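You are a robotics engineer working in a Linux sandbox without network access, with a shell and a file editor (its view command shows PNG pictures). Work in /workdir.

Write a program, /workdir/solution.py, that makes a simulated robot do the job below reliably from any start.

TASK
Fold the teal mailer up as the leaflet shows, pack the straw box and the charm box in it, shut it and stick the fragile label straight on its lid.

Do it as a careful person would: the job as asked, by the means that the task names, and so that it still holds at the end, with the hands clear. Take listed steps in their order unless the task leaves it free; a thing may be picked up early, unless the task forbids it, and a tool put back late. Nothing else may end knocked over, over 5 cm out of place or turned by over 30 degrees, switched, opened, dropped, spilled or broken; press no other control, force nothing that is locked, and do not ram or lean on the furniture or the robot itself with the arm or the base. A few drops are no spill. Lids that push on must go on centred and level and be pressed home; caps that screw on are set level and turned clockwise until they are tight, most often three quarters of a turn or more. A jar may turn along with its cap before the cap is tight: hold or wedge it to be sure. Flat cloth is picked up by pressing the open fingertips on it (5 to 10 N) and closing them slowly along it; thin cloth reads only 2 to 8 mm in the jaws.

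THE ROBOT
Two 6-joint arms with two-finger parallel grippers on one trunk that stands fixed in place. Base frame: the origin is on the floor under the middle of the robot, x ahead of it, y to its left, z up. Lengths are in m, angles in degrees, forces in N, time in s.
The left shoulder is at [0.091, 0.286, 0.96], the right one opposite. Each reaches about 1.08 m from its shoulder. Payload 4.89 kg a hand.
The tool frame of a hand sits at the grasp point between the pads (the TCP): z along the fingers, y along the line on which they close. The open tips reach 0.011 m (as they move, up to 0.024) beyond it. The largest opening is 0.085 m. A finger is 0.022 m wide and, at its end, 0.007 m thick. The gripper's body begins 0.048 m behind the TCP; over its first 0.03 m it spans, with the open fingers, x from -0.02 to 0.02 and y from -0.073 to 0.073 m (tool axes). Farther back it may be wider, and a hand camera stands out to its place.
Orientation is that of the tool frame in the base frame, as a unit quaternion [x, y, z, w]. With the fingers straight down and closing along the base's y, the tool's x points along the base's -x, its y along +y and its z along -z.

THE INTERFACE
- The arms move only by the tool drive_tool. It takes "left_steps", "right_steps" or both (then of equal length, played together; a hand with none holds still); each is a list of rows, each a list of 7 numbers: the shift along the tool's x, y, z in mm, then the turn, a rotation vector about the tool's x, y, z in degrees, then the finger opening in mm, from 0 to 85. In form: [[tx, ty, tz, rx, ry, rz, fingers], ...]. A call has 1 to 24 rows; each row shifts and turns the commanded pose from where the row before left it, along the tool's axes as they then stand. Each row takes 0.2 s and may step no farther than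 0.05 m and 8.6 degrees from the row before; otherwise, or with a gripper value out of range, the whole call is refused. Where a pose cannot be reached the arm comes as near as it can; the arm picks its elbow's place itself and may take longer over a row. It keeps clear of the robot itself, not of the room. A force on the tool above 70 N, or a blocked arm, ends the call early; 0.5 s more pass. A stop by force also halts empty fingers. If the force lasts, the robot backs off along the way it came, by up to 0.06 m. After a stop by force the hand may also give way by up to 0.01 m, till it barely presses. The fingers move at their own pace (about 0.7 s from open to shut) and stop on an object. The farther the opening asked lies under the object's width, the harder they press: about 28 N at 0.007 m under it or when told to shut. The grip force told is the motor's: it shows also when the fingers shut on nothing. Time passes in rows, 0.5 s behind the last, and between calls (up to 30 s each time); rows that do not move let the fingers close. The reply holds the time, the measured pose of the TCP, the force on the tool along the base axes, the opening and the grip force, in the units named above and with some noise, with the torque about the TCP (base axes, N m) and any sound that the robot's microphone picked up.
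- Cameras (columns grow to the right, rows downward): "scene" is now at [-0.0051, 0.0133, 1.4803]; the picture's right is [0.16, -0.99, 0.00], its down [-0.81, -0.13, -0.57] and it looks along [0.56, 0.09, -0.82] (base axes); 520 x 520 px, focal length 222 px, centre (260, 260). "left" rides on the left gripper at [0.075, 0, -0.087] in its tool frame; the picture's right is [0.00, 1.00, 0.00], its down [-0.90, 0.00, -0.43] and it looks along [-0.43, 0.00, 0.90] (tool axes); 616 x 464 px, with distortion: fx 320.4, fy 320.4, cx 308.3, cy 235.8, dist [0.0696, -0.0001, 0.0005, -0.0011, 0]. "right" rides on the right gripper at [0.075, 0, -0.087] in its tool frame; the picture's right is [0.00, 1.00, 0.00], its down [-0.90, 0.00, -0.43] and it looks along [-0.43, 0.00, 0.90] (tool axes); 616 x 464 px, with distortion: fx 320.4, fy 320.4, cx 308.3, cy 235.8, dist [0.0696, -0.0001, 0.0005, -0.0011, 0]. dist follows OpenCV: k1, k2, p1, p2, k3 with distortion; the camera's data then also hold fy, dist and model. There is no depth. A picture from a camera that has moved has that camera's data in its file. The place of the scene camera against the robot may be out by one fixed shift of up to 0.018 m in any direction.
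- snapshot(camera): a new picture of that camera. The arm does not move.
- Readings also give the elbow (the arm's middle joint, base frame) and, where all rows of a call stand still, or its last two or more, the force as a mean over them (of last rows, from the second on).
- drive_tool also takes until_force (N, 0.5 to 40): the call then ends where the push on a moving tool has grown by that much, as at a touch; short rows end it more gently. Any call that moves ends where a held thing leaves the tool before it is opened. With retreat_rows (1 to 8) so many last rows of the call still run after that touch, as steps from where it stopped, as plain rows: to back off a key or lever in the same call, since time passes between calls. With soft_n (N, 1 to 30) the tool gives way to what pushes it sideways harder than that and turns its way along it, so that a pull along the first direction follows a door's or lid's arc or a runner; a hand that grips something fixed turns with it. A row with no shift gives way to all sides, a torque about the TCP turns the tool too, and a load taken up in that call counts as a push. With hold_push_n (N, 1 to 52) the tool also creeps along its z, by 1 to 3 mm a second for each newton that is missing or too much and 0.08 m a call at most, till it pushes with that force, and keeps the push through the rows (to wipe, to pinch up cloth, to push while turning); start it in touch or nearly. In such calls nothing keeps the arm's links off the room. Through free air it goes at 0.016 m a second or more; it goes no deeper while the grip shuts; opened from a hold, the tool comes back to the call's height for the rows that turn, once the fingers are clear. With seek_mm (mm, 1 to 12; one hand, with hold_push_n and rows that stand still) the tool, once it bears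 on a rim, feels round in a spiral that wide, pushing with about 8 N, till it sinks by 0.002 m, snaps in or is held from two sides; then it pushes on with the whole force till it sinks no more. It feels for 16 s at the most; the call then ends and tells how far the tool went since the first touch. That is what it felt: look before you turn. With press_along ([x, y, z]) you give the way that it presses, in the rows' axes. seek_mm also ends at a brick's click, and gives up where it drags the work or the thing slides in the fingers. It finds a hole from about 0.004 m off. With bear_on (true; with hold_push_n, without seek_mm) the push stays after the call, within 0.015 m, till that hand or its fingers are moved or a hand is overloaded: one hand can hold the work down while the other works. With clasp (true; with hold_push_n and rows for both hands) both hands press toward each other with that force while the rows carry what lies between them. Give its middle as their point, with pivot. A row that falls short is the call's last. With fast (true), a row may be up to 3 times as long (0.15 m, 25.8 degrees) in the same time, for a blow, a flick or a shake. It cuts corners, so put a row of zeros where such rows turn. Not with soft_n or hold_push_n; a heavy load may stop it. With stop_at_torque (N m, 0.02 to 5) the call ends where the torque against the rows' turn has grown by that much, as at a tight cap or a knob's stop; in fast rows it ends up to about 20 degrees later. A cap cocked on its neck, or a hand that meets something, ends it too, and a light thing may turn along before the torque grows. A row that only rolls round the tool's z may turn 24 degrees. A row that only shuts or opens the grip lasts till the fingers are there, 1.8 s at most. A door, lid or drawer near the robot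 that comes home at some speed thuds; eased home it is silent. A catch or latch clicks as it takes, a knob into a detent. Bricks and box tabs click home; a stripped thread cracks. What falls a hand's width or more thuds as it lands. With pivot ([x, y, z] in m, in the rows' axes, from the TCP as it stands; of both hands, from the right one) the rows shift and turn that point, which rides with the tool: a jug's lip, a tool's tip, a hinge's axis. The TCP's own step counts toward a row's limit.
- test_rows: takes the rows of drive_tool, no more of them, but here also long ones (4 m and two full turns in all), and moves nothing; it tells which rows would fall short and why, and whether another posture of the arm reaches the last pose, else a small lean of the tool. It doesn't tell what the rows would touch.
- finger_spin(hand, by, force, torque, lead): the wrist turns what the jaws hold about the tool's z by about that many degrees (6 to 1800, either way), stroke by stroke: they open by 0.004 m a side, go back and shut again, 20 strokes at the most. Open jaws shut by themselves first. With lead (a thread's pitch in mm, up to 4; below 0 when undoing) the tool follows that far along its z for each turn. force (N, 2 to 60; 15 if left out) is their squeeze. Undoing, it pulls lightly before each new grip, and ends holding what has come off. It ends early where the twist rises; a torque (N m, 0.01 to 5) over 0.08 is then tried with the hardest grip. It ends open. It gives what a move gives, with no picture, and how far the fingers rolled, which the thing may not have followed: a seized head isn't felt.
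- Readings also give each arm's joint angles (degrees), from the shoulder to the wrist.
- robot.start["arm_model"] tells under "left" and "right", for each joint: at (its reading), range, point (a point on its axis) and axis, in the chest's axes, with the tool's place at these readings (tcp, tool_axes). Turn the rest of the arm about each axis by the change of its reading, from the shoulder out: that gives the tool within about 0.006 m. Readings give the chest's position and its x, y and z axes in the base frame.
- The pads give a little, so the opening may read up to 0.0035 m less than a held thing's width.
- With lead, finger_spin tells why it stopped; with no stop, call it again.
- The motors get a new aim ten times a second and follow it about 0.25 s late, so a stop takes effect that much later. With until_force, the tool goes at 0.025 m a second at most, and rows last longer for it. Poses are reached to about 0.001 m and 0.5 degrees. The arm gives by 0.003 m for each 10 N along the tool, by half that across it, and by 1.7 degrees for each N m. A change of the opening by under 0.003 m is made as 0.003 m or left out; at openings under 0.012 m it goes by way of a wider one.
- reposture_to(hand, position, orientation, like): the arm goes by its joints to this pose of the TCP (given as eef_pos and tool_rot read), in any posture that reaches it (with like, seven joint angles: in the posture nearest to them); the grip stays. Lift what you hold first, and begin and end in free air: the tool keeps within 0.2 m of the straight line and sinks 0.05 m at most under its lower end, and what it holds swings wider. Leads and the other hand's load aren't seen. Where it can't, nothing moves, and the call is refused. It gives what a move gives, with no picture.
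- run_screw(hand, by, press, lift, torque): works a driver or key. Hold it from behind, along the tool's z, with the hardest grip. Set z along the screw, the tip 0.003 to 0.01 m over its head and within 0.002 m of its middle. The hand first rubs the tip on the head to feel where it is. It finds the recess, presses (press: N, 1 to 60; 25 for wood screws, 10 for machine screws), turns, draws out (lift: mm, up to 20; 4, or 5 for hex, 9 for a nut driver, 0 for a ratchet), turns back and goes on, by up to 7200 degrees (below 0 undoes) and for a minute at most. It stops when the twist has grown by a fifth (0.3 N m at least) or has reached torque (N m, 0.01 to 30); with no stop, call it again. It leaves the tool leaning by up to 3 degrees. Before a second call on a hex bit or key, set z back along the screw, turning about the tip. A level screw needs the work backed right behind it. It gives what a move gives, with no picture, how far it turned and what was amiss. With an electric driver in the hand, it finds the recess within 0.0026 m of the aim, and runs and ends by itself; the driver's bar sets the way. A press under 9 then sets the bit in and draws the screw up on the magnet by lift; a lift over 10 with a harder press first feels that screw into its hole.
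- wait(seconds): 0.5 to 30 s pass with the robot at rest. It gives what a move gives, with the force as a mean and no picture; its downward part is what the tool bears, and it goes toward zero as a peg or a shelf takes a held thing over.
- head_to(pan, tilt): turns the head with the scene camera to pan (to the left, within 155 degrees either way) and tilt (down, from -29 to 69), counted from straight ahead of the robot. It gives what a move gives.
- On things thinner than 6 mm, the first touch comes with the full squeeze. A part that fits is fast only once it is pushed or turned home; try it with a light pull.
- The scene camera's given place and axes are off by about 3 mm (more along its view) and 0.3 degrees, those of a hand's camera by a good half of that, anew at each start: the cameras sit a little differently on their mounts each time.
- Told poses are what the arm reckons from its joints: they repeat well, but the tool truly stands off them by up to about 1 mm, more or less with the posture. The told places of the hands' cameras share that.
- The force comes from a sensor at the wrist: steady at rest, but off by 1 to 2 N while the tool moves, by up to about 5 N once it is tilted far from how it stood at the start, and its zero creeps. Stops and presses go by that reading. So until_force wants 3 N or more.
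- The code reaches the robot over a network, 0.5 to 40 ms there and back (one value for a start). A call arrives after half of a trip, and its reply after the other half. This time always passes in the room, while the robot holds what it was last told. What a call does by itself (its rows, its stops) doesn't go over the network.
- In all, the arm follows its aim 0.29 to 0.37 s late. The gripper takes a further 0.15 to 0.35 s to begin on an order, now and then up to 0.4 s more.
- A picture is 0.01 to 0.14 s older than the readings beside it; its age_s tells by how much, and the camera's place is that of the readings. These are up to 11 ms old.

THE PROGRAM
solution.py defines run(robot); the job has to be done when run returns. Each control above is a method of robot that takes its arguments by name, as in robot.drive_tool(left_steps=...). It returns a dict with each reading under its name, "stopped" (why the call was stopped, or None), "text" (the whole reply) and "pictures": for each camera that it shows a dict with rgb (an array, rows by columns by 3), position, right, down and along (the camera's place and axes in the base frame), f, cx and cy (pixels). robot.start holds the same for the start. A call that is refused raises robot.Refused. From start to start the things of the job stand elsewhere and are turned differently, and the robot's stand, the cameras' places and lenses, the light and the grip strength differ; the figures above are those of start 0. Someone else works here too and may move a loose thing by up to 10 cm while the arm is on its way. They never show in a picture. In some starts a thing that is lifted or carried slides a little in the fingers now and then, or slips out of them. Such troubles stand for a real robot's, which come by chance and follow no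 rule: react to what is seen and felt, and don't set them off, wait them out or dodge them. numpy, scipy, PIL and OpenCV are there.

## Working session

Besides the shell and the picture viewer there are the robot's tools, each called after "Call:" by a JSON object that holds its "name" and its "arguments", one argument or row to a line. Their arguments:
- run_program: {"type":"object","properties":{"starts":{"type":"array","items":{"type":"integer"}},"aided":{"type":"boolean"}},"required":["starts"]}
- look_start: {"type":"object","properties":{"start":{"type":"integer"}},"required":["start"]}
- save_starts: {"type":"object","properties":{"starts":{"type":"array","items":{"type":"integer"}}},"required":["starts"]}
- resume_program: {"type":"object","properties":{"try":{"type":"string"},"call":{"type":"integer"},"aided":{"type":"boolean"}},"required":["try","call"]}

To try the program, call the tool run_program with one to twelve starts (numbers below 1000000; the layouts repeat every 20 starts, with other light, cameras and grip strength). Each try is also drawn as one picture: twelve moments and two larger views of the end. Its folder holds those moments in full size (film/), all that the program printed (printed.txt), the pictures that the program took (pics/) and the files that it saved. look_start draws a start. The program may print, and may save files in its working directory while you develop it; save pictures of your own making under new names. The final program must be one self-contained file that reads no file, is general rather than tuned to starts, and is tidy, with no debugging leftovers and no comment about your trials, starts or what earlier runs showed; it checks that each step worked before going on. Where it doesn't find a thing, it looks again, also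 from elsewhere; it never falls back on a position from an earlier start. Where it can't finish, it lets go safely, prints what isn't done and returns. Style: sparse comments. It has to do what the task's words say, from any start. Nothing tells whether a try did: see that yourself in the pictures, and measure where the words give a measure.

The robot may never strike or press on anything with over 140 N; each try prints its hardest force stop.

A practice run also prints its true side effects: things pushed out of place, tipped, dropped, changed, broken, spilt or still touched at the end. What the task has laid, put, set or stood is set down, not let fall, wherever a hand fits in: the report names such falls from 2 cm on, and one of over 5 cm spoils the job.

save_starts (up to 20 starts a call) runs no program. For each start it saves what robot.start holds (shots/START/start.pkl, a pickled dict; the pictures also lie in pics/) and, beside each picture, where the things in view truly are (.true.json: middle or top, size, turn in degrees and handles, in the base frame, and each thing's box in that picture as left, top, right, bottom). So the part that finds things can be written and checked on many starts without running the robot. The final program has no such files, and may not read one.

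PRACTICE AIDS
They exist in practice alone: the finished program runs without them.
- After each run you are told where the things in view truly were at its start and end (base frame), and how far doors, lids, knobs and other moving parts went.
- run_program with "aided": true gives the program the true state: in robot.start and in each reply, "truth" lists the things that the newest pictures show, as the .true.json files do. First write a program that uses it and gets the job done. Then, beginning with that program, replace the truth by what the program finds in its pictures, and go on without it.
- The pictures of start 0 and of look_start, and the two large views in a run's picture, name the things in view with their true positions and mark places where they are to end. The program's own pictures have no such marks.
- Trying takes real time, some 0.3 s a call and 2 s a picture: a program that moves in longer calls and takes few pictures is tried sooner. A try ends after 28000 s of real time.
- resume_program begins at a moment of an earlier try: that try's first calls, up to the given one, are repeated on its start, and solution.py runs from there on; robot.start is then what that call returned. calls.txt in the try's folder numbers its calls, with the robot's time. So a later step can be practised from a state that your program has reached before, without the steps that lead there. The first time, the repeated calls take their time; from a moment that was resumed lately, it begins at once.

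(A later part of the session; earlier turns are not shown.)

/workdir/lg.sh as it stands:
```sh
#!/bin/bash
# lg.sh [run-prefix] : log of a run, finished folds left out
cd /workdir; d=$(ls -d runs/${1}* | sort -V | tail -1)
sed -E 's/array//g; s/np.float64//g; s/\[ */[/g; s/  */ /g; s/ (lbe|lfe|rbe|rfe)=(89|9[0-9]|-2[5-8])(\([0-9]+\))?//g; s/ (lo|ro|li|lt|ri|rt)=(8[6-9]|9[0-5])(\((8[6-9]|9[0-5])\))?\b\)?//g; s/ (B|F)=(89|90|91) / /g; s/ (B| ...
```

```bash
cd /workdir; echo == 6; ./lg.sh 062_start6 | grep -A40 "set_back\|pry:" | head -44 | cut -c1-170; echo == 17; ./lg.sh 062_start17 | grep -B5 -m1 TROUBLE | cut -c1-200;  echo == 11; ./lg.sh 062_start11 | grep -B6 -m1 TROUBLE | cut -c1-200
```

```text
== 6
#131 pry:1019 | l[-261 -53 5][-1 0 0] w0 r[44 -67 36][0 -2 10] w3 | [1 -1 1] B=84
#132 pry:1021 | l[-261 -54 0][0 0 0] w0 r[44 -67 36][1 -2 9] w3 | [1 -1 1] B=84
#133 pry:1024 | l[-251 -53 0][-12 0 3] w0 r[46 -67 36][6 -1 9] w3 | [3 -1 1] B=84
#134 pry:1030 | l[-250 -53 0][-15 0 2] w0 r[47 -67 36][10 -1 10] w3 | [4 0 1] B=84
#135 pry:1031 | l[-223 -53 51][-11 -2 11] w0 r[48 -67 36][12 -1 10] w3 | [5 0 2] B=84 li=48 lt=7
#136 wait | l[-223 -53 51][-11 -2 11] w0 r[47 -67 36][13 -1 10] w3 | [5 0 2] B=84 li=50 lt=5
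#137 pry:1033 | l[-205 -56 201][-1 0 0] w0 r[44 -67 36][1 0 8] w3 | [1 -1 2] B=84
#140 LOOK fold_to:1335 moved [0.9 0.2] 0.0 err [0 -1 1] sup ['184/195', '99/112', '16/19'] 1.2s | B=85 li=26(50) lt=0(5)
#141 roll_side:1062 | l[-234 -6 9][-1 -1 1] w0 r[43 -68 36][-1 0 8] w3 | [0 -1 2] B=84 li=25
#142 roll_side:1063 | l[-87 -6 97][-2 1 3] w0 r[43 -68 36][0 -1 9] w3 | [0 -1 1] li=57 lo=77 lt=12
#143 roll_side:1064 | l[-110 -5 75][-2 -1 4] w31 r[43 -68 36][2 -1 9] w3 | [0 -1 1] B=84 li=111 lo=40 lt=12
#144 roll_side:1067 | l[-100 -5 64][-4 -1 6] w32 r[44 -68 36][1 0 7] w3 | [1 -1 1] B=84 lbe=112 lfe=109 li=110 lo=54 lt=9
#145 roll_side:1067 | l[-99 -5 63][-2 -4 22] w24 r[44 -68 36][1 1 7] w3 | [1 -1 1] B=84 lbe=114 lfe=106 li=110 lo=56 lt=9
#146 roll_side:1067 | l[-92 -5 60][0 -4 36] w49 r[44 -68 36][3 1 8] w3 | [1 -1 1] B=85 lbe=121 lfe=117 li=110 lo=57 lt=8
#147 roll_side:1067 | l[-94 -5 49][-12 -1 23] w85 r[44 -68 36][3 -1 8] w3 | [1 -1 1] B=84 li=110 lo=51 lt=9
#148 roll_side:1067 | l[-99 -5 41][-1 1 9] w86 r[44 -68 36][3 -1 9] w3 | [1 -1 1] B=85 li=110 lo=50 lt=9
#149 roll_side:1068 | l[-98 -5 41][-6 1 9] w87 r[44 -68 36][3 -1 9] w3 | [1 -1 1] B=85 lbe=111 lfe=111 li=110 lo=54 lt=8
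#150 roll_side:1069 | l[-104 -5 42][-1 0 8] w84 r[44 -68 36][3 0 8] w3 | [1 -1 1] B=85 li=111 lo=49 lt=8
#151 roll_side:1070 | l[-105 -5 41][-2 -2 8] w86 r[44 -68 36][2 -1 9] w3 | [1 -1 1] B=86 li=112 lo=47 lt=8
#152 roll_side:1073 | l[-105 -5 42][-1 -1 7] w84 r[43 -68 36][0 0 6] w3 | [1 -1 1] B=86 li=112 lo=47 lt=8
 >> 153 stopped in row 5 (left hand): the held thing left the tool; the commanded pose is now the measured one
 >> 154 stopped in row 1 (left hand): the held thing left the tool; the commanded pose is now the measured one
 >> 155 stopped in row 1 (left hand): the held thing left the tool; the commanded pose is now the measured one
 >> 156 stopped in row 1 (left hand): the held thing left the tool; the commanded pose is now the measured one
#157 seat_side:1079 | l[-109 29 34][-14 -3 25] w43 r[47 -67 35][11 -1 6] w3 | [5 -1 2] -1 t0 B=86 li=114 lo=41 lt=9
#157 seat_side:1079 | l[-109 29 34][-14 -3 25] w43 r[47 -67 35][11 -1 6] w3 | [5 -1 2] -1 t0 B=86 li=114 lo=41 lt=9
#157 seat_side:1079 | l[-109 29 34][-14 -3 25] w43 r[47 -67 35][11 -1 6] w3 | [5 -1 2] -1 t0 B=86 li=114 lo=41 lt=9
#157 seat_side:1079 | l[-109 29 34][-14 -3 25] w43 r[47 -67 35][11 -1 6] w3 | [5 -1 2] -1 t0 B=86 li=114 lo=41 lt=9
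#157 seat_side:1079 | l[-109 29 34][-14 -3 25] w43 r[47 -67 35][11 -1 6] w3 | [5 -1 2] -1 t0 B=86 li=114 lo=41 lt=9
 >> 158 stopped in row 3 (left hand): the held thing left the tool; the commanded pose is now the measured one
 >> 159 stopped in row 3 (left hand): the held thing left the tool; the commanded pose is now the measured one
#160 seat_side:1081 | l[-105 31 10][-7 8 17] w40 r[46 -66 35][7 -2 5] w3 | [5 0 1] -1 t0 B=92 li=148 lo=15 lt=8
#160 seat_side:1081 | l[-105 31 10][-7 8 17] w40 r[46 -66 35][7 -2 5] w3 | [5 0 1] -1 t0 B=92 li=148 lo=15 lt=8
#160 seat_side:1081 | l[-105 31 10][-7 8 17] w40 r[46 -66 35][7 -2 5] w3 | [5 0 1] -1 t0 B=92 li=148 lo=15 lt=8
#161 seat_side:1082 | l[-105 31 9][-7 7 17] w40 r[46 -66 35][6 -3 6] w3 | [5 0 1] -1 t0 B=92 li=148 lo=15 lt=8
#162 seat_side:1083 | l[-105 31 9][-7 6 17] w40 r[46 -67 35][6 -3 6] w3 | [5 -1 1] -1 t0 B=92 li=148 lo=15 lt=8
#163 seat_side:1081 | l[-104 29 9][-7 -2 27] w40 r[46 -67 35][2 -2 5] w3 | [3 0 1] B=92 li=149 lo=13 lt=6
#164 seat_side:1082 | l[-104 29 9][-5 -1 26] w41 r[46 -67 35][1 -2 4] w3 | [3 0 1] B=92 li=149 lo=13 lt=6
#165 seat_side:1083 | l[-105 30 10][-5 2 -2] w39 r[46 -67 35][4 -3 8] w3 | [3 0 1] li=149 lo=13 lt=6
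#166 seat_side:1081 | l[-103 29 9][-5 -2 32] w41 r[46 -67 35][2 -2 5] w3 | [3 -1 1] B=92 li=150 lo=12 lt=6
#167 seat_side:1082 | l[-103 29 9][-3 -1 31] w41 r[46 -67 35][2 -1 4] w3 | [3 -1 1] B=92 li=150 lo=12 lt=6
#168 seat_side:1083 | l[-105 29 10][-5 2 -1] w39 r[46 -67 35][3 -3 6] w3 | [4 0 2] li=149 lo=12 lt=6
#169 seat_side:1081 | l[-103 29 9][-4 -1 36] w41 r[46 -67 35][3 -2 6] w3 | [3 -1 1] B=92 li=149 lo=11 lt=6
#170 seat_side:1082 | l[-103 29 9][-3 -1 35] w41 r[46 -67 35][2 -2 6] w3 | [3 -1 1] B=92 li=150 lo=11 lt=6
== 17
#90 hold:648 | l[-120 -20 300][0 0 0] w0 r[219 1 8][0 0 0] w70 | [0 0 1] B=66
#91 hold:653 | l[-120 -21 301][0 0 0] w0 r[219 1 3][1 -2 22] w74 | [0 0 2] B=66
#92 hold:655 | l[-120 -21 301][0 0 -1] w0 r[219 1 3][1 -3 26] w75 | [0 0 2] B=66
 >> 93 left hand out of reach, approached as far as the arm can: row 15 (row 15: joint 3 at its end (1 is at the shoulder); short by 0.023 m and 0.0 degrees)
#93 fold_back:917 STOPPED | l[0 147 299][0 0 0] w0 r[219 1 3][1 -3 26] w75 | [0 0 2] B=66
#93 TROUBLE Failed('a pose is out of reach') ['fold_back', 'go', 'drive']
== 11
#62 hold:653 | l[11 27 8][-7 -3 20] w0 r[28 -149 122][1 1 -1] w0 | [0 0 1] B=66
#63 hold:655 | l[11 27 8][-3 2 27] w0 r[28 -150 122][1 0 -1] w0 | [0 0 1] B=66
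#64 fold_front:897 | l[11 27 8][-2 1 27] w0 r[28 -150 -18][0 0 0] w0 | [0 0 1] -1 t0 B=66
#65 fold_front:898 | l[11 27 8][-2 2 27] w0 r[62 -49 36][-1 -5 0] w0 | [0 0 1] B=66 F=127
 >> 66 stopped in row 8 (left hand): the force on the tool passed its limit at 70 N (the readings are from after the stop); the commanded pose is now the measured one
#66 fold_front:899 STOPPED | l[11 28 8][-2 -1 3] w0 r[62 -36 28][1 -1 4] w0 | [0 4 1] 1 t0 B=66 F=139 lfe=-11 rfe=-11
#66 TROUBLE Failed('stopped in row 8 (left hand): the force on the tool passed its limit at 70 N (the readings are from after the stop); the commanded pose is now the measured one') ['fold_front', 'go
```

```bash
cd /workdir && ./lg.sh 062_start11 | grep -E "fold_front|LOOK|TROUBLE|>>" | sed -n '1,24p' | cut -c1-170; ./lg.sh 062_start11 | tail -16 | cut -c1-190; for s in 6 17; do ./lg.sh 062_start$s | grep -E "fold_front:89[89]|fold_front:90"; done; cat tools/arm.py; ls runs/062_start11/film
```

```text
#9 LOOK slide:786 moved [0. 0.4] 0.1 err [-1 2 1] sup ['199/199', '33/33', '57/58'] 0.6s | 
#19 LOOK bring_to_edge:1340 moved [-1.3 -1.4] -0.0 err [0 -1 2] sup ['249/252', '176/183', '177/190'] 0.7s | lo=-2(-0) rfe=-2(0) ro=-3(-0) rt=-2(0) T=2
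#49 LOOK fold_to:1335 moved [-0.1 0.1] 0.2 err [0 -1 1] sup ['205/207', '142/147', '40/41'] 1.1s | B=24
#59 LOOK fold_to:1335 moved [0.7 0.1] -0.7 err [0 -1 1] -1 t0 sup ['253/254', '126/132', '127/131'] 1.5s | B=69(67) F=-2(1)
#60 fold_front:895 | l[-19 -2 140][-1 0 0] w0 r[28 -149 122][1 1 -1] w0 | [0 -1 1] -1 t0 B=67
#64 fold_front:897 | l[11 27 8][-2 1 27] w0 r[28 -150 -18][0 0 0] w0 | [0 0 1] -1 t0 B=66
#65 fold_front:898 | l[11 27 8][-2 2 27] w0 r[62 -49 36][-1 -5 0] w0 | [0 0 1] B=66 F=127
 >> 66 stopped in row 8 (left hand): the force on the tool passed its limit at 70 N (the readings are from after the stop); the commanded pose is now the measured one
#66 fold_front:899 STOPPED | l[11 28 8][-2 -1 3] w0 r[62 -36 28][1 -1 4] w0 | [0 4 1] 1 t0 B=66 F=139 lfe=-11 rfe=-11
#66 TROUBLE Failed('stopped in row 8 (left hand): the force on the tool passed its limit at 70 N (the readings are from after the stop); the commanded pose is now the mea
#75 LOOK fold_to:1335 moved [0.8 12. ] 3.7 err [-1 0 1] sup ['283/291', '107/112', '111/115'] 2.5s | B=66 F=74(73) lfe=-4 rfe=-4
#76 fold_front:895 | l[-20 0 139][-2 0 0] w0 r[28 -147 120][0 0 -1] w0 | [-1 0 1] B=64 F=73 lfe=-4 rfe=-4
#80 fold_front:897 | l[11 28 8][-2 2 26] w0 r[29 -148 -20][1 0 -1] w0 | [0 1 1] B=64 F=73 lfe=-4 rfe=-4
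#81 fold_front:898 | l[11 28 8][-2 2 26] w0 r[63 -47 33][1 -3 0] w0 | [0 1 1] B=64 F=130 lfe=-4 rfe=-4
#82 fold_front:899 | l[11 29 8][-1 5 25] w0 r[63 -33 19][1 -14 12] w0 | [0 1 1] B=64 F=153 lfe=-47 rfe=-47
#84 fold_front:901 | l[11 29 8][-2 4 26] w0 r[205 -54 198][1 0 0] w0 | [0 1 1] 1 t0 B=64 F=92 lfe=-33 rfe=-33
#89 LOOK fold_to:1335 moved [0.7 1.3] 0.4 err [-1 0 1] sup ['280/286', '124/127', '124/128'] 2.5s | B=66 lfe=-31(-33) rfe=-32
#104 LOOK fold_to:1335 moved [-0. -3.7] 0.9 err [-1 0 1] sup ['282/290', '125/142', '135/143'] 2.3s | B=93(92) lfe=-31(-33) lw=-2 rfe=-32
#115 LOOK fold_to:1335 moved [-0.6 0.9] 0.2 err [-1 -1 2] sup ['180/207', '12/12', '108/123'] 1.6s | B=89(87) lfe=-32
#122 LOOK fold_to:1335 moved [0.4 0.1] -0.1 err [-2 -1 2] sup ['187/211', '12/12', '101/115'] 1.3s | B=85 lfe=-33
#127 LOOK hold_front:933 moved [-0. 0.] 0.0 err [-1 -1 1] sup ['281/288', '113/129', '106/125'] 0.8s | B=85 F=92(90) lfe=-33
#138 LOOK fold_to:1335 moved [0.1 0.3] 0.2 err [-1 0 2] sup ['196/199', '116/118', '16/19'] 1.5s | B=85(83) lw=-2
#145 LOOK fold_to:1335 moved [0.1 0. ] 0.0 err [-1 0 2] sup ['200/203', '111/113', '15/18'] 1.8s | B=84
#155 LOOK fold_to:1335 moved [0.4 -0.1] -0.1 err [0 -1 2] sup ['195/201', '108/111', '15/18'] 1.2s | B=83 li=26(46) lt=0(14)
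#194 roll_side:1062 STOPPED | l[-106 1 37][1 0 1] w10 r[277 -4 62][2 -3 6] w0 | [-1 -1 2] B=88 ri=25
#194 TROUBLE Failed('stopped in row 14 (right hand): the force on the tool passed its limit at 95 N (the readings are from after the stop); the commanded pose is now the measured one') ['loc
#195 withdraw:680 | l[-106 0 37][0 0 1] w10 r[311 -4 97][2 0 -2] w0 | [0 -1 2] B=88 ri=25
#196 withdraw:681 | l[-106 0 37][0 0 1] w10 r[312 -4 201][3 0 -2] w0 | [0 -1 2] B=88
#197 withdraw:675 | l[-106 0 149][0 0 0] w26 r[312 -4 200][3 0 -2] w0 | [-1 -3 1] -1 t0 B=88 ri=25
#198 withdraw:681 | l[-106 0 200][1 0 0] w26 r[312 -4 200][3 0 -1] w0 | [-1 -3 1] -1 t0 B=88 ri=25
#199 withdraw:683 | l[-205 -55 200][-1 1 1] w0 r[312 -4 200][2 1 -1] w0 | [-1 -3 1] -1 t0 ri=25
#200 withdraw:683 | l[-205 -56 200][-1 1 0] w0 r[206 -55 200][2 0 0] w0 | [-1 -3 1] -1 t0 ri=25
#200 TROUBLE Failed('the right side is not locked (stopped in row 14 (right hand): the force on the tool passed its limit at 95 N (the readings are from after the stop); the commanded pose i
#201 withdraw:680 | l[-221 -60 247][-1 1 0] w0 r[206 -55 200][2 0 0] w0 | [-1 -3 1] -1 t0 ri=25
#202 withdraw:681 | l[-221 -60 247][-1 1 0] w0 r[206 -55 200][2 1 0] w0 | [-1 -3 1] -1 t0 ri=25
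#203 withdraw:680 | l[-221 -60 247][-1 1 0] w0 r[224 -60 247][1 0 0] w0 | [-1 -3 1] -1 t0 ri=25
#204 withdraw:681 | l[-221 -60 247][-1 1 0] w0 r[224 -60 247][1 0 0] w0 | [-1 -3 1] -1 t0 ri=25
#205 withdraw:683 | l[-205 -55 200][0 0 2] w0 r[224 -60 247][1 0 0] w0 | [-1 -3 1] -1 t0 ri=25
#206 withdraw:683 | l[-205 -55 200][-1 0 1] w0 r[206 -55 200][2 0 0] w0 | [-1 -3 1] -1 t0 ri=25
mounts [([-0.6, 11.2, 0.3, -0.2, -0. , -0. ]), ([-0.6, 0.4, 1.4, -0.1, 0.1, -0.2]), ([0.2, 0.6, 2.7, -0.1, -0.1, 0.1])]
#66 fold_front:898 | l[11 27 8][-1 2 26] w0 r[61 -48 36][-2 -3 2] w0 | [1 -2 1] B=66 F=128
#67 fold_front:899 | l[11 28 8][-1 4 26] w0 r[62 -34 21][1 -15 13] w0 | [1 -1 1] B=66 F=151 lfe=-42 rfe=-42
#69 fold_front:901 | l[11 28 8][-1 3 27] w0 r[204 -55 200][0 -1 1] w0 | [1 -1 1] B=66 lfe=-31 rfe=-31
#80 fold_front:898 | l[10 27 7][-1 3 26] w0 r[61 -48 36][-2 -4 1] w0 | [0 0 1] B=67 F=128
#81 fold_front:899 | l[10 27 7][-1 4 24] w0 r[61 -32 23][1 -13 13] w0 | [0 1 1] 1 t0 B=66 F=149 lfe=-34 rfe=-34
#83 fold_front:901 | l[10 28 7][-1 3 26] w0 r[204 -55 199][-1 0 0] w0 | [0 2 1] 1 t0 B=66
"""offline arm model: joints(hand,pos,rot) -> points; gap(...)"""
import numpy as np
def points(hand,p,R):
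    g=1 if hand=='left' else -1
    M=np.diag([1,g,1.]); p=M@p; a=M@R[:,2]; x=M@R[:,0]
    w=p-a*242; b=np.array([60,420,960.]); d=w-b; r=np.hypot(d[0],d[1])
    if r<134: return None
    t=np.arctan2(d[1],d[0])+np.arcsin(133/r)
    u=np.array([np.cos(t),np.sin(t),0]); n=np.array([-np.sin(t),np.cos(t),0])
    k=np.cross(n,a); s=np.linalg.norm(k); k/=s
    if k@u<0 and a[2]<0: k=-k
    w2=w-k*100; w1=w2+n*127; q=w1+n*6-b; D=np.hypot(q@u,q[2])
    if D>815: return None
    al=np.arctan2(q[2],q@u)+np.arccos((425**2+D*D-392**2)/(2*425*D))
    e=b+425*(u*np.cos(al)+np.array([0,0,np.sin(al)]))
    P=dict(b=b,s=b-n*138,e0=e-n*138,e=e-n*6,w1=w1,w2=w2,w=w,fl=w+a*100,gr=p-a*48,cam=p-a*87+x*75,tip=p+a*15)
    P={k_:M@v for k_,v in P.items()}; P['D']=D; P['sing']=np.degrees(np.arcsin(s))
    return P
CAPS=[('b','s',75),('s','e0',58),('e0','e',60),('e','w1',45),('w1','w2',50),('w2','w',55),('w','fl',48),('fl','gr',45),('cam','cam',25),('gr','tip',15)]
def seg(a,b,c,d):
    t=np.linspace(0,1,15)[:,None]; return np.linalg.norm((a+(b-a)*t)[:,None]-(c+(d-c)*t)[None],axis=2).min()
def gap(A,B):
    return min((seg(A[a],A[b],B[c],B[d])-r-s,a+b,c+d) for a,b,r in CAPS for c,d,s in CAPS)
def selfgap(A):
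    return min((seg(A[a],A[b],A[c],A[d])-r-s,a+b,c+d) for a,b,r in CAPS[:2] for c,d,s in CAPS[4:])
00_0s.png
01_21s.png
02_57s.png
03_82s.png
04_106s.png
05_134s.png
06_177s.png
07_212s.png
08_242s.png
09_286s.png
10_368s.png
11_394s.png
```

```bash
cd /workdir && wc -l src/*.py && cat src/a_core.py src/b_card.py src/d_job.py
```

```text
  161 src/a_core.py
   64 src/b_card.py
  321 src/c_sight.py
  155 src/d_job.py
  132 src/e_place.py
  331 src/f_fold.py
  167 src/g_pack.py
  107 src/h_main.py
 1438 total
"""Folds the teal mailer, packs both boxes, shuts it and labels it. Lengths are in mm, angles in degrees."""
import re

import cv2
import numpy as np
from scipy import ndimage
from scipy.optimize import least_squares
from scipy.spatial.transform import Rotation

HANDS = ("left", "right")
SIGN = {"left": -1, "right": 1}
OTHER = {"left": "right", "right": "left"}
X, Y, Z = np.eye(3)


class Failed(Exception):
    pass


def vec(*values):
    return np.array(values, float)


def unit(v):
    return np.asarray(v, float) / np.linalg.norm(v)


def sin(angle):
    return np.sin(np.radians(angle))


def cos(angle):
    return np.cos(np.radians(angle))


def wrap(angle, period=360):
    return (angle + period / 2) % period - period / 2


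def turn(axis, angle):
    return Rotation.from_rotvec(unit(axis) * angle, degrees=True).as_matrix()


def tool(right=0, front=0, roll=0):
    """Tool axes in a work frame: fingers down, camera in front, then rolled, and leaning right and to the front."""
    upright = np.column_stack([-Y, -X, -Z])
    lean = Rotation.from_rotvec([front, right, 0], degrees=True).as_matrix()
    return lean @ turn(Z, roll) @ upright


def tip_length(opening):
    """How far the fingertips reach beyond the TCP."""
    return np.sqrt(57.5 ** 2 - (opening / 2 - 5.7) ** 2) - 33


class Frame:
    """Upright work frame on the table: x to the right, y away from the robot when yaw is -90."""

    def __init__(self, origin, yaw):
        self.origin = np.array(origin, float)
        self.yaw = float(yaw)
        self.axes = turn(Z, yaw)

    def world(self, point):
        return self.origin + np.asarray(point, float) @ self.axes.T

    def local(self, point):
        return (np.asarray(point, float) - self.origin) @ self.axes

    def pose(self, point, axes, opening=0, contact=(0, 0, 0)):
        """Hand pose that puts `contact` (tool axes, from between the fingertips) on `point`."""
        rot = self.axes @ axes
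        return self.world(point) - rot @ (vec(*contact) + tip_length(opening) * Z), rot, opening


class Rig:
    """Keeps the commanded poses and turns waypoints into rows."""

    def __init__(self, robot):
        self.robot = robot
        self.reply = robot.start
        self.short = False
        self.clicks = 0
        self.aim = {h: (*self.pose(h), min(85.0, self.opening(h))) for h in HANDS}

    def pose(self, hand):
        return 1000 * vec(*self.reply[hand + "_eef_pos"]), Rotation.from_quat(self.reply[hand + "_tool_rot"]).as_matrix()

    def opening(self, hand):
        return 1000 * self.reply[hand + "_gripper_width"]

    def force(self, hand):
        return vec(*self.reply[hand + "_ft_force"])

    def tip(self, hand):
        place, rot = self.pose(hand)
        return place + rot[:, 2] * tip_length(self.opening(hand))

    def _note(self, reply):
        self.reply = reply
        self.clicks += sum(line.count("click") for line in reply["text"].splitlines() if line.startswith("heard"))

    def wait(self, seconds=0.5):
        self._note(self.robot.wait(seconds=seconds))

    def picture(self, camera):
        return self.robot.snapshot(camera=camera)["pictures"][camera]

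    def _steps(self, paths, step, twist):
        steps = {h: [self.aim[h]] for h in paths}
        for legs in zip(*paths.values()):
            spans, count = {}, 1
            for hand, (place, rot, opening) in zip(paths, legs):
                start, start_rot, _ = steps[hand][-1]
                swing = Rotation.from_matrix(start_rot.T @ rot).as_rotvec()
                spans[hand] = start, start_rot, place - start, swing, opening
                count = max(count, np.linalg.norm(place - start) / step, np.degrees(np.linalg.norm(swing)) / twist)
            count = int(np.ceil(count - 1e-6))
            for hand, (start, start_rot, shift, swing, opening) in spans.items():
                for part in np.arange(1, count + 1) / count:
                    rot = start_rot @ Rotation.from_rotvec(swing * part).as_matrix()
                    steps[hand].append((start + shift * part, rot, opening))
        return steps

    @staticmethod
    def _rows(steps):
        return [[*map(float, ra.T @ (pb - pa)), *map(float, Rotation.from_matrix(ra.T @ rb).as_rotvec(degrees=True)),
                 float(opening)] for (pa, ra, _), (pb, rb, opening) in zip(steps, steps[1:])]

    def move(self, paths, step=40, twist=8, carrying=False, **options):
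        """Drives each hand through its pose or list of poses; tells whether the way was gone to its end."""
        paths = {h: p if isinstance(p, list) else [p] for h, p in paths.items()}
        steps = self._steps(paths, step, twist)
        count = len(next(iter(steps.values()))) - 1
        for first in range(0, count, 24):
            part = {h: s[first:first + 25] for h, s in steps.items()}
            self._note(self.robot.drive_tool(**{h + "_steps": self._rows(s) for h, s in part.items()}, **options))
            self.aim.update({h: s[-1] for h, s in part.items()})
            stopped, meant = self.reply["stopped"], dict(self.aim)
            short = [h for h in paths if h + " hand out of reach" in self.reply["text"]]
            self.settle(*(HANDS if stopped else paths if "hold_push_n" in options else short))
            self.short = bool(short)
            if stopped and "held thing left" in stopped and not carrying and not short:
                # card that gives way between the jaws reads like a lost load
                done = min(count, first + int(re.search(r"row (\d+)", stopped).group(1)))
                rest = {h: steps[h][done:] if h in steps else [meant[h]] * (count + 1 - done) for h in HANDS}
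                return self.move(rest, step, twist, **options)
            if stopped or short:
                return False
        return True

    def settle(self, *hands):
        for hand in hands:
            self.aim[hand] = (*self.pose(hand), self.aim[hand][2])

    def shifted(self, hand, shift, opening=None):
        place, rot, now = self.aim[hand]
        return place + shift, rot, now if opening is None else opening

    def grip(self, hand, opening):
        self.move({hand: self.shifted(hand, 0 * Z, opening)})
CARD = 3.0
FINGER = np.array([(x, y * half, -back) for back, half in [(0, 3.8), *((b, 7.5) for b in range(2, 40))]
                   for x in (-11, 11) for y in (-1, 1)])


def mirrored(outline):
    return [*outline, *((-x, y) for x, y in reversed(outline))]


def blank():
    """Panels of the flat mailer: parent, a point on the crease, the way the panel lies from it, and its outline."""
    panels = {"floor": (None, (0, 0), Y, mirrored([(108.3, -66.5), (108.3, 66.5)])),
              "front": ("floor", (0, -66.5), -Y, mirrored([(11, -131.5), (104.8, -131.5), (104.8, -66.5)])),
              "back": ("floor", (0, 66.5), Y, mirrored([(104.8, 66.5), (104.8, 131.5)])),
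              "lid": ("back", (0, 131.5), Y, mirrored([(97.3, 131.5), (97.3, 261.2)])),
              "tuck": ("lid", (0, 261.2), Y, mirrored([(93, 261.2), (93, 300), (87, 314), (73, 320)]))}
    for side in HANDS:
        g = SIGN[side]
        flaps = {"outer": ("floor", 108.3, [(108.3, -68), (173.3, -68), (173.3, 68), (108.3, 68)]),
                 "top": (side + " outer", 173.3, [(173.3, -68), (180, -68), (180, 68), (173.3, 68)]),
                 "inner": (side + " top", 180, [(180, -63), (243.5, -61), (243.5, 61), (180, 63)]),
                 "wing": ("lid", 97.3, [(97.3, 133), (112, 137), (126, 147), (141, 164), (154, 187), (154, 235),
                                        (97.3, 255.5)])}
        for wall, end in (("front", -1), ("back", 1)):
            ear = [(104.8, 69), (168, 69), (168, 113), (143, 127), (104.8, 130)]
            flaps[wall + " ear"] = (wall, 104.8, [(x, end * y) for x, y in ear])
        for name, (parent, crease, outline) in flaps.items():
            panels[side + " " + name] = (parent, (g * crease, 0), g * X, [(g * x, y) for x, y in outline])
    return panels


PANELS = blank()


def spread(angles):
    """For each panel, the turn and shift that take its flat points (z from mid-card) into the mailer's frame."""
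    placed = {None: (np.eye(3), CARD / 2 * Z)}
    for name, (parent, crease, out, _) in PANELS.items():
        rot, shift = placed[parent]
        fold, pivot = turn(np.cross(out, Z), angles.get(name, 0)), vec(*crease, 0)
        placed[name] = rot @ fold, shift + rot @ (pivot - fold @ pivot)
    return placed


class Crease:
    """A fold line and the panel beyond it, which lies along `out` when flat and folds toward `up`."""

    def __init__(self, base, out, reach, half, up=Z):
        self.base, self.out, self.up, self.reach, self.half = vec(*base), out, up, reach, half
        self.along = np.cross(up, out)
        self.along *= np.sign(self.along @ (1, 1, 9))

    def axes(self, angle):
        return np.array([self.out * cos(angle) + self.up * sin(angle), self.along,
                         self.up * cos(angle) - self.out * sin(angle)])

    def behind(self, angle, radius, offset, axes, gap=0):
        """Where the shut fingertips stand when they touch the panel's outer face at that fold angle."""
        panel = self.axes(angle)
        points = FINGER @ axes.T @ panel.T + (radius, offset, 0)
        under = (points[:, 0] <= self.reach) & (np.abs(points[:, 1]) <= self.half)
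        height = points[under, 2].max() if under.any() else 0
        return self.base + vec(radius, offset, -CARD / 2 - gap - height) @ panel



TABLE = 740
UPRIGHT = tool()


def leaning(angle, azimuth, roll=0):
    """Tool axes that lean toward the azimuth (0 in front, 90 to the right), with the camera on the low side."""
    return turn(Z, azimuth) @ tool(front=angle, roll=roll)


def moved(waypoint, shift):
    return waypoint[0] + shift, *waypoint[1:]


def ramp(keys, steps):
    """The keys with more between them, so that no value changes by more than its step."""
    keys = np.array(keys, float)
    filled = [keys[0]]
    for a, b in zip(keys, keys[1:]):
        filled += list(np.linspace(a, b, int(np.ceil(np.max(np.abs(b - a) / steps))) + 1)[1:])
    return filled


def arc(waypoint_at, start, end, step=10):
    return [waypoint_at(angle) for angle in ramp([start, end], step)[1:]]


def perch(hand, height=200):
    """Where a hand waits and looks at the mailer."""
    return vec(SIGN[hand] * 205, -55, height), leaning(20, SIGN[hand] * 75), 0


class Job:
    """What is known of the table, and the moves that all steps share.

    A waypoint is a fingertip point, tool axes and an opening, in the mailer's frame unless another is given."""

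    def __init__(self, robot):
        self.rig = Rig(robot)
        self.cameras = {name: Camera(name in HANDS) for name in ("scene", *HANDS)}
        self.card = Card(Frame((650, 0, TABLE), -90), {})
        self.edge = None
        self.things = {}
        self.locked = {}
        self.ways_out = {}

    @property
    def frame(self):
        return self.card.frame

    def angle(self, *joints):
        return sum(self.card.angles.get(joint, 0) for joint in joints)

    def force(self, hand):
        return self.rig.force(hand) @ self.frame.axes

    def go(self, paths, frame=None, **options):
        poses = {hand: [(frame or self.frame).pose(*w) for w in (path if isinstance(path, list) else [path])]
                 for hand, path in paths.items()}
        self.drive(poses, **options)

    def drive(self, poses, **options):
        if not self.rig.move(poses, **options):
            raise Failed(self.rig.reply["stopped"] or "a pose is out of reach")

    def park(self, height=200):
        self.go({hand: perch(hand, height) for hand in HANDS if hand not in self.ways_out})

    def view(self, camera, picture=None):
        hands = [(self.rig.tip(hand), self.rig.pose(hand)[1], self.rig.opening(hand)) for hand in HANDS]
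        return View(picture or self.rig.picture(camera), self.cameras[camera], hands)

    def look(self, expected=None):
        """Finds the mailer anew. `expected` gives the likely angle, least and most, of the folds that were worked."""
        expected = expected or {}
        folded = {joint: angle for joint, angle in self.card.angles.items() if abs(angle) > 6}
        guess = Card(self.frame, {**folded, **{joint: span[0] for joint, span in expected.items()}, **self.locked})
        slack = {joint: 0.5 if joint in self.locked else 15 if joint in expected else 4 if joint in folded else 2
                 for joint in NAMES[1:]}
        for height in (None, 290):
            if height:
                self.park(height)
            views = [self.view(camera) for camera in self.cameras]
            for lost in (False, True):
                card = guess
                if lost:
                    card = card.searched(views[0], self.frame.yaw + np.arange(-40, 41, 5)).fitted(views[:1], {}, (12, 8, 4))
                card = card.fitted(views, slack)
                for joint, (_, least, most) in expected.items():
                    card = card.scanned(views, joint, least, most)
                card = card.fitted(views, slack, (8, 5, 3, 2))
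                shown = card.support(views)
                if shown.sum() > max(30, 0.65 * len(shown)):
                    self.card = card
                    return views
        raise Failed("the mailer does not look as it should")

    def hold(self, hand, place, axes, opening, force, above=40, lean=0 * Z):
        """Presses the flat card on the table with the fingertips."""
        point = vec(*place, CARD + 11 * abs(axes[2, 0]) + (opening / 2 + 3.8) * abs(axes[2, 1]))
        self.go({hand: [(point + up * Z, axes, opening) for up in (above, 15, 5)]})
        zero = self.force(hand)
        loose = min(85, opening + 5) if opening else 0
        self.ways_out[hand] = [self.frame.pose(point + up * Z, axes, loose) for up in (0, 5, 40, 140)]
        push = -0.2 * force * (Z + axes[:, 2] * axes[2, 2])
        self.go({hand: [(point + part * push, axes, opening) for part in (0, 0.5, 1)]})
        push -= (force * Z - lean - self.force(hand) + zero) * (0.25, 0.3, 0.4)
        self.go({hand: (point + push, axes, opening)})

    def pinch(self, hand, way_in, thickness):
        """Comes in along the waypoints, takes the wall that stands at the last, and bears down on it a little."""
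        point, axes, opening = way_in[-1]
        self.go({hand: way_in[:-1]})
        self.go({hand: way_in[-1]}, step=20)
        self.ways_out[hand] = [self.frame.pose(point, axes, 0)] + [self.frame.pose(*w) for w in way_in[::-1]]
        self.go({hand: [(point, axes, 0)] * 2 + [(point - down * Z, axes, 0) for down in (2, 4)]})
        if abs(self.rig.opening(hand) - thickness) > 2.2:
            raise Failed("the wall is not in the jaws")

    def let_go(self, hand):
        self.drive({hand: self.ways_out.pop(hand)})

    def withdraw(self):
        """Frees both hands from wherever they stopped and takes them back to their perches."""
        rig = self.rig
        for hand in sorted(HANDS, key=lambda h: h in self.ways_out):
            if hand in self.ways_out:
                rig.move({hand: self.ways_out.pop(hand)})
            else:
                rig.settle(hand)
                if rig.opening(hand) > 2:
                    rig.grip(hand, min(85, rig.opening(hand) + 8))
                rig.move({hand: rig.shifted(hand, -50 * rig.aim[hand][1][:, 2])}, step=15)
            rig.move({hand: rig.shifted(hand, max(0, self.frame.origin[2] + 200 - rig.tip(hand)[2]) * Z)}, step=25)
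        for hand in HANDS:
            rig.move({hand: self.frame.pose(*perch(hand))})

    def attempt(self, step, *arguments):
        """Runs a step; if it fails, frees the hands and tells why."""
        try:
            step(self, *arguments)
        except Failed as error:
            self.withdraw()
            return str(error)
        return None

    def ensure(self, what, step, done, expected=None, tries=3):
        """Runs the step and looks, until it is seen to be done."""
        for _ in range(tries):
            trouble = self.attempt(*step)
            self.look(expected)
            if done():
                return
        raise Failed(f"{what} ({trouble or 'it did not stay'})")
```

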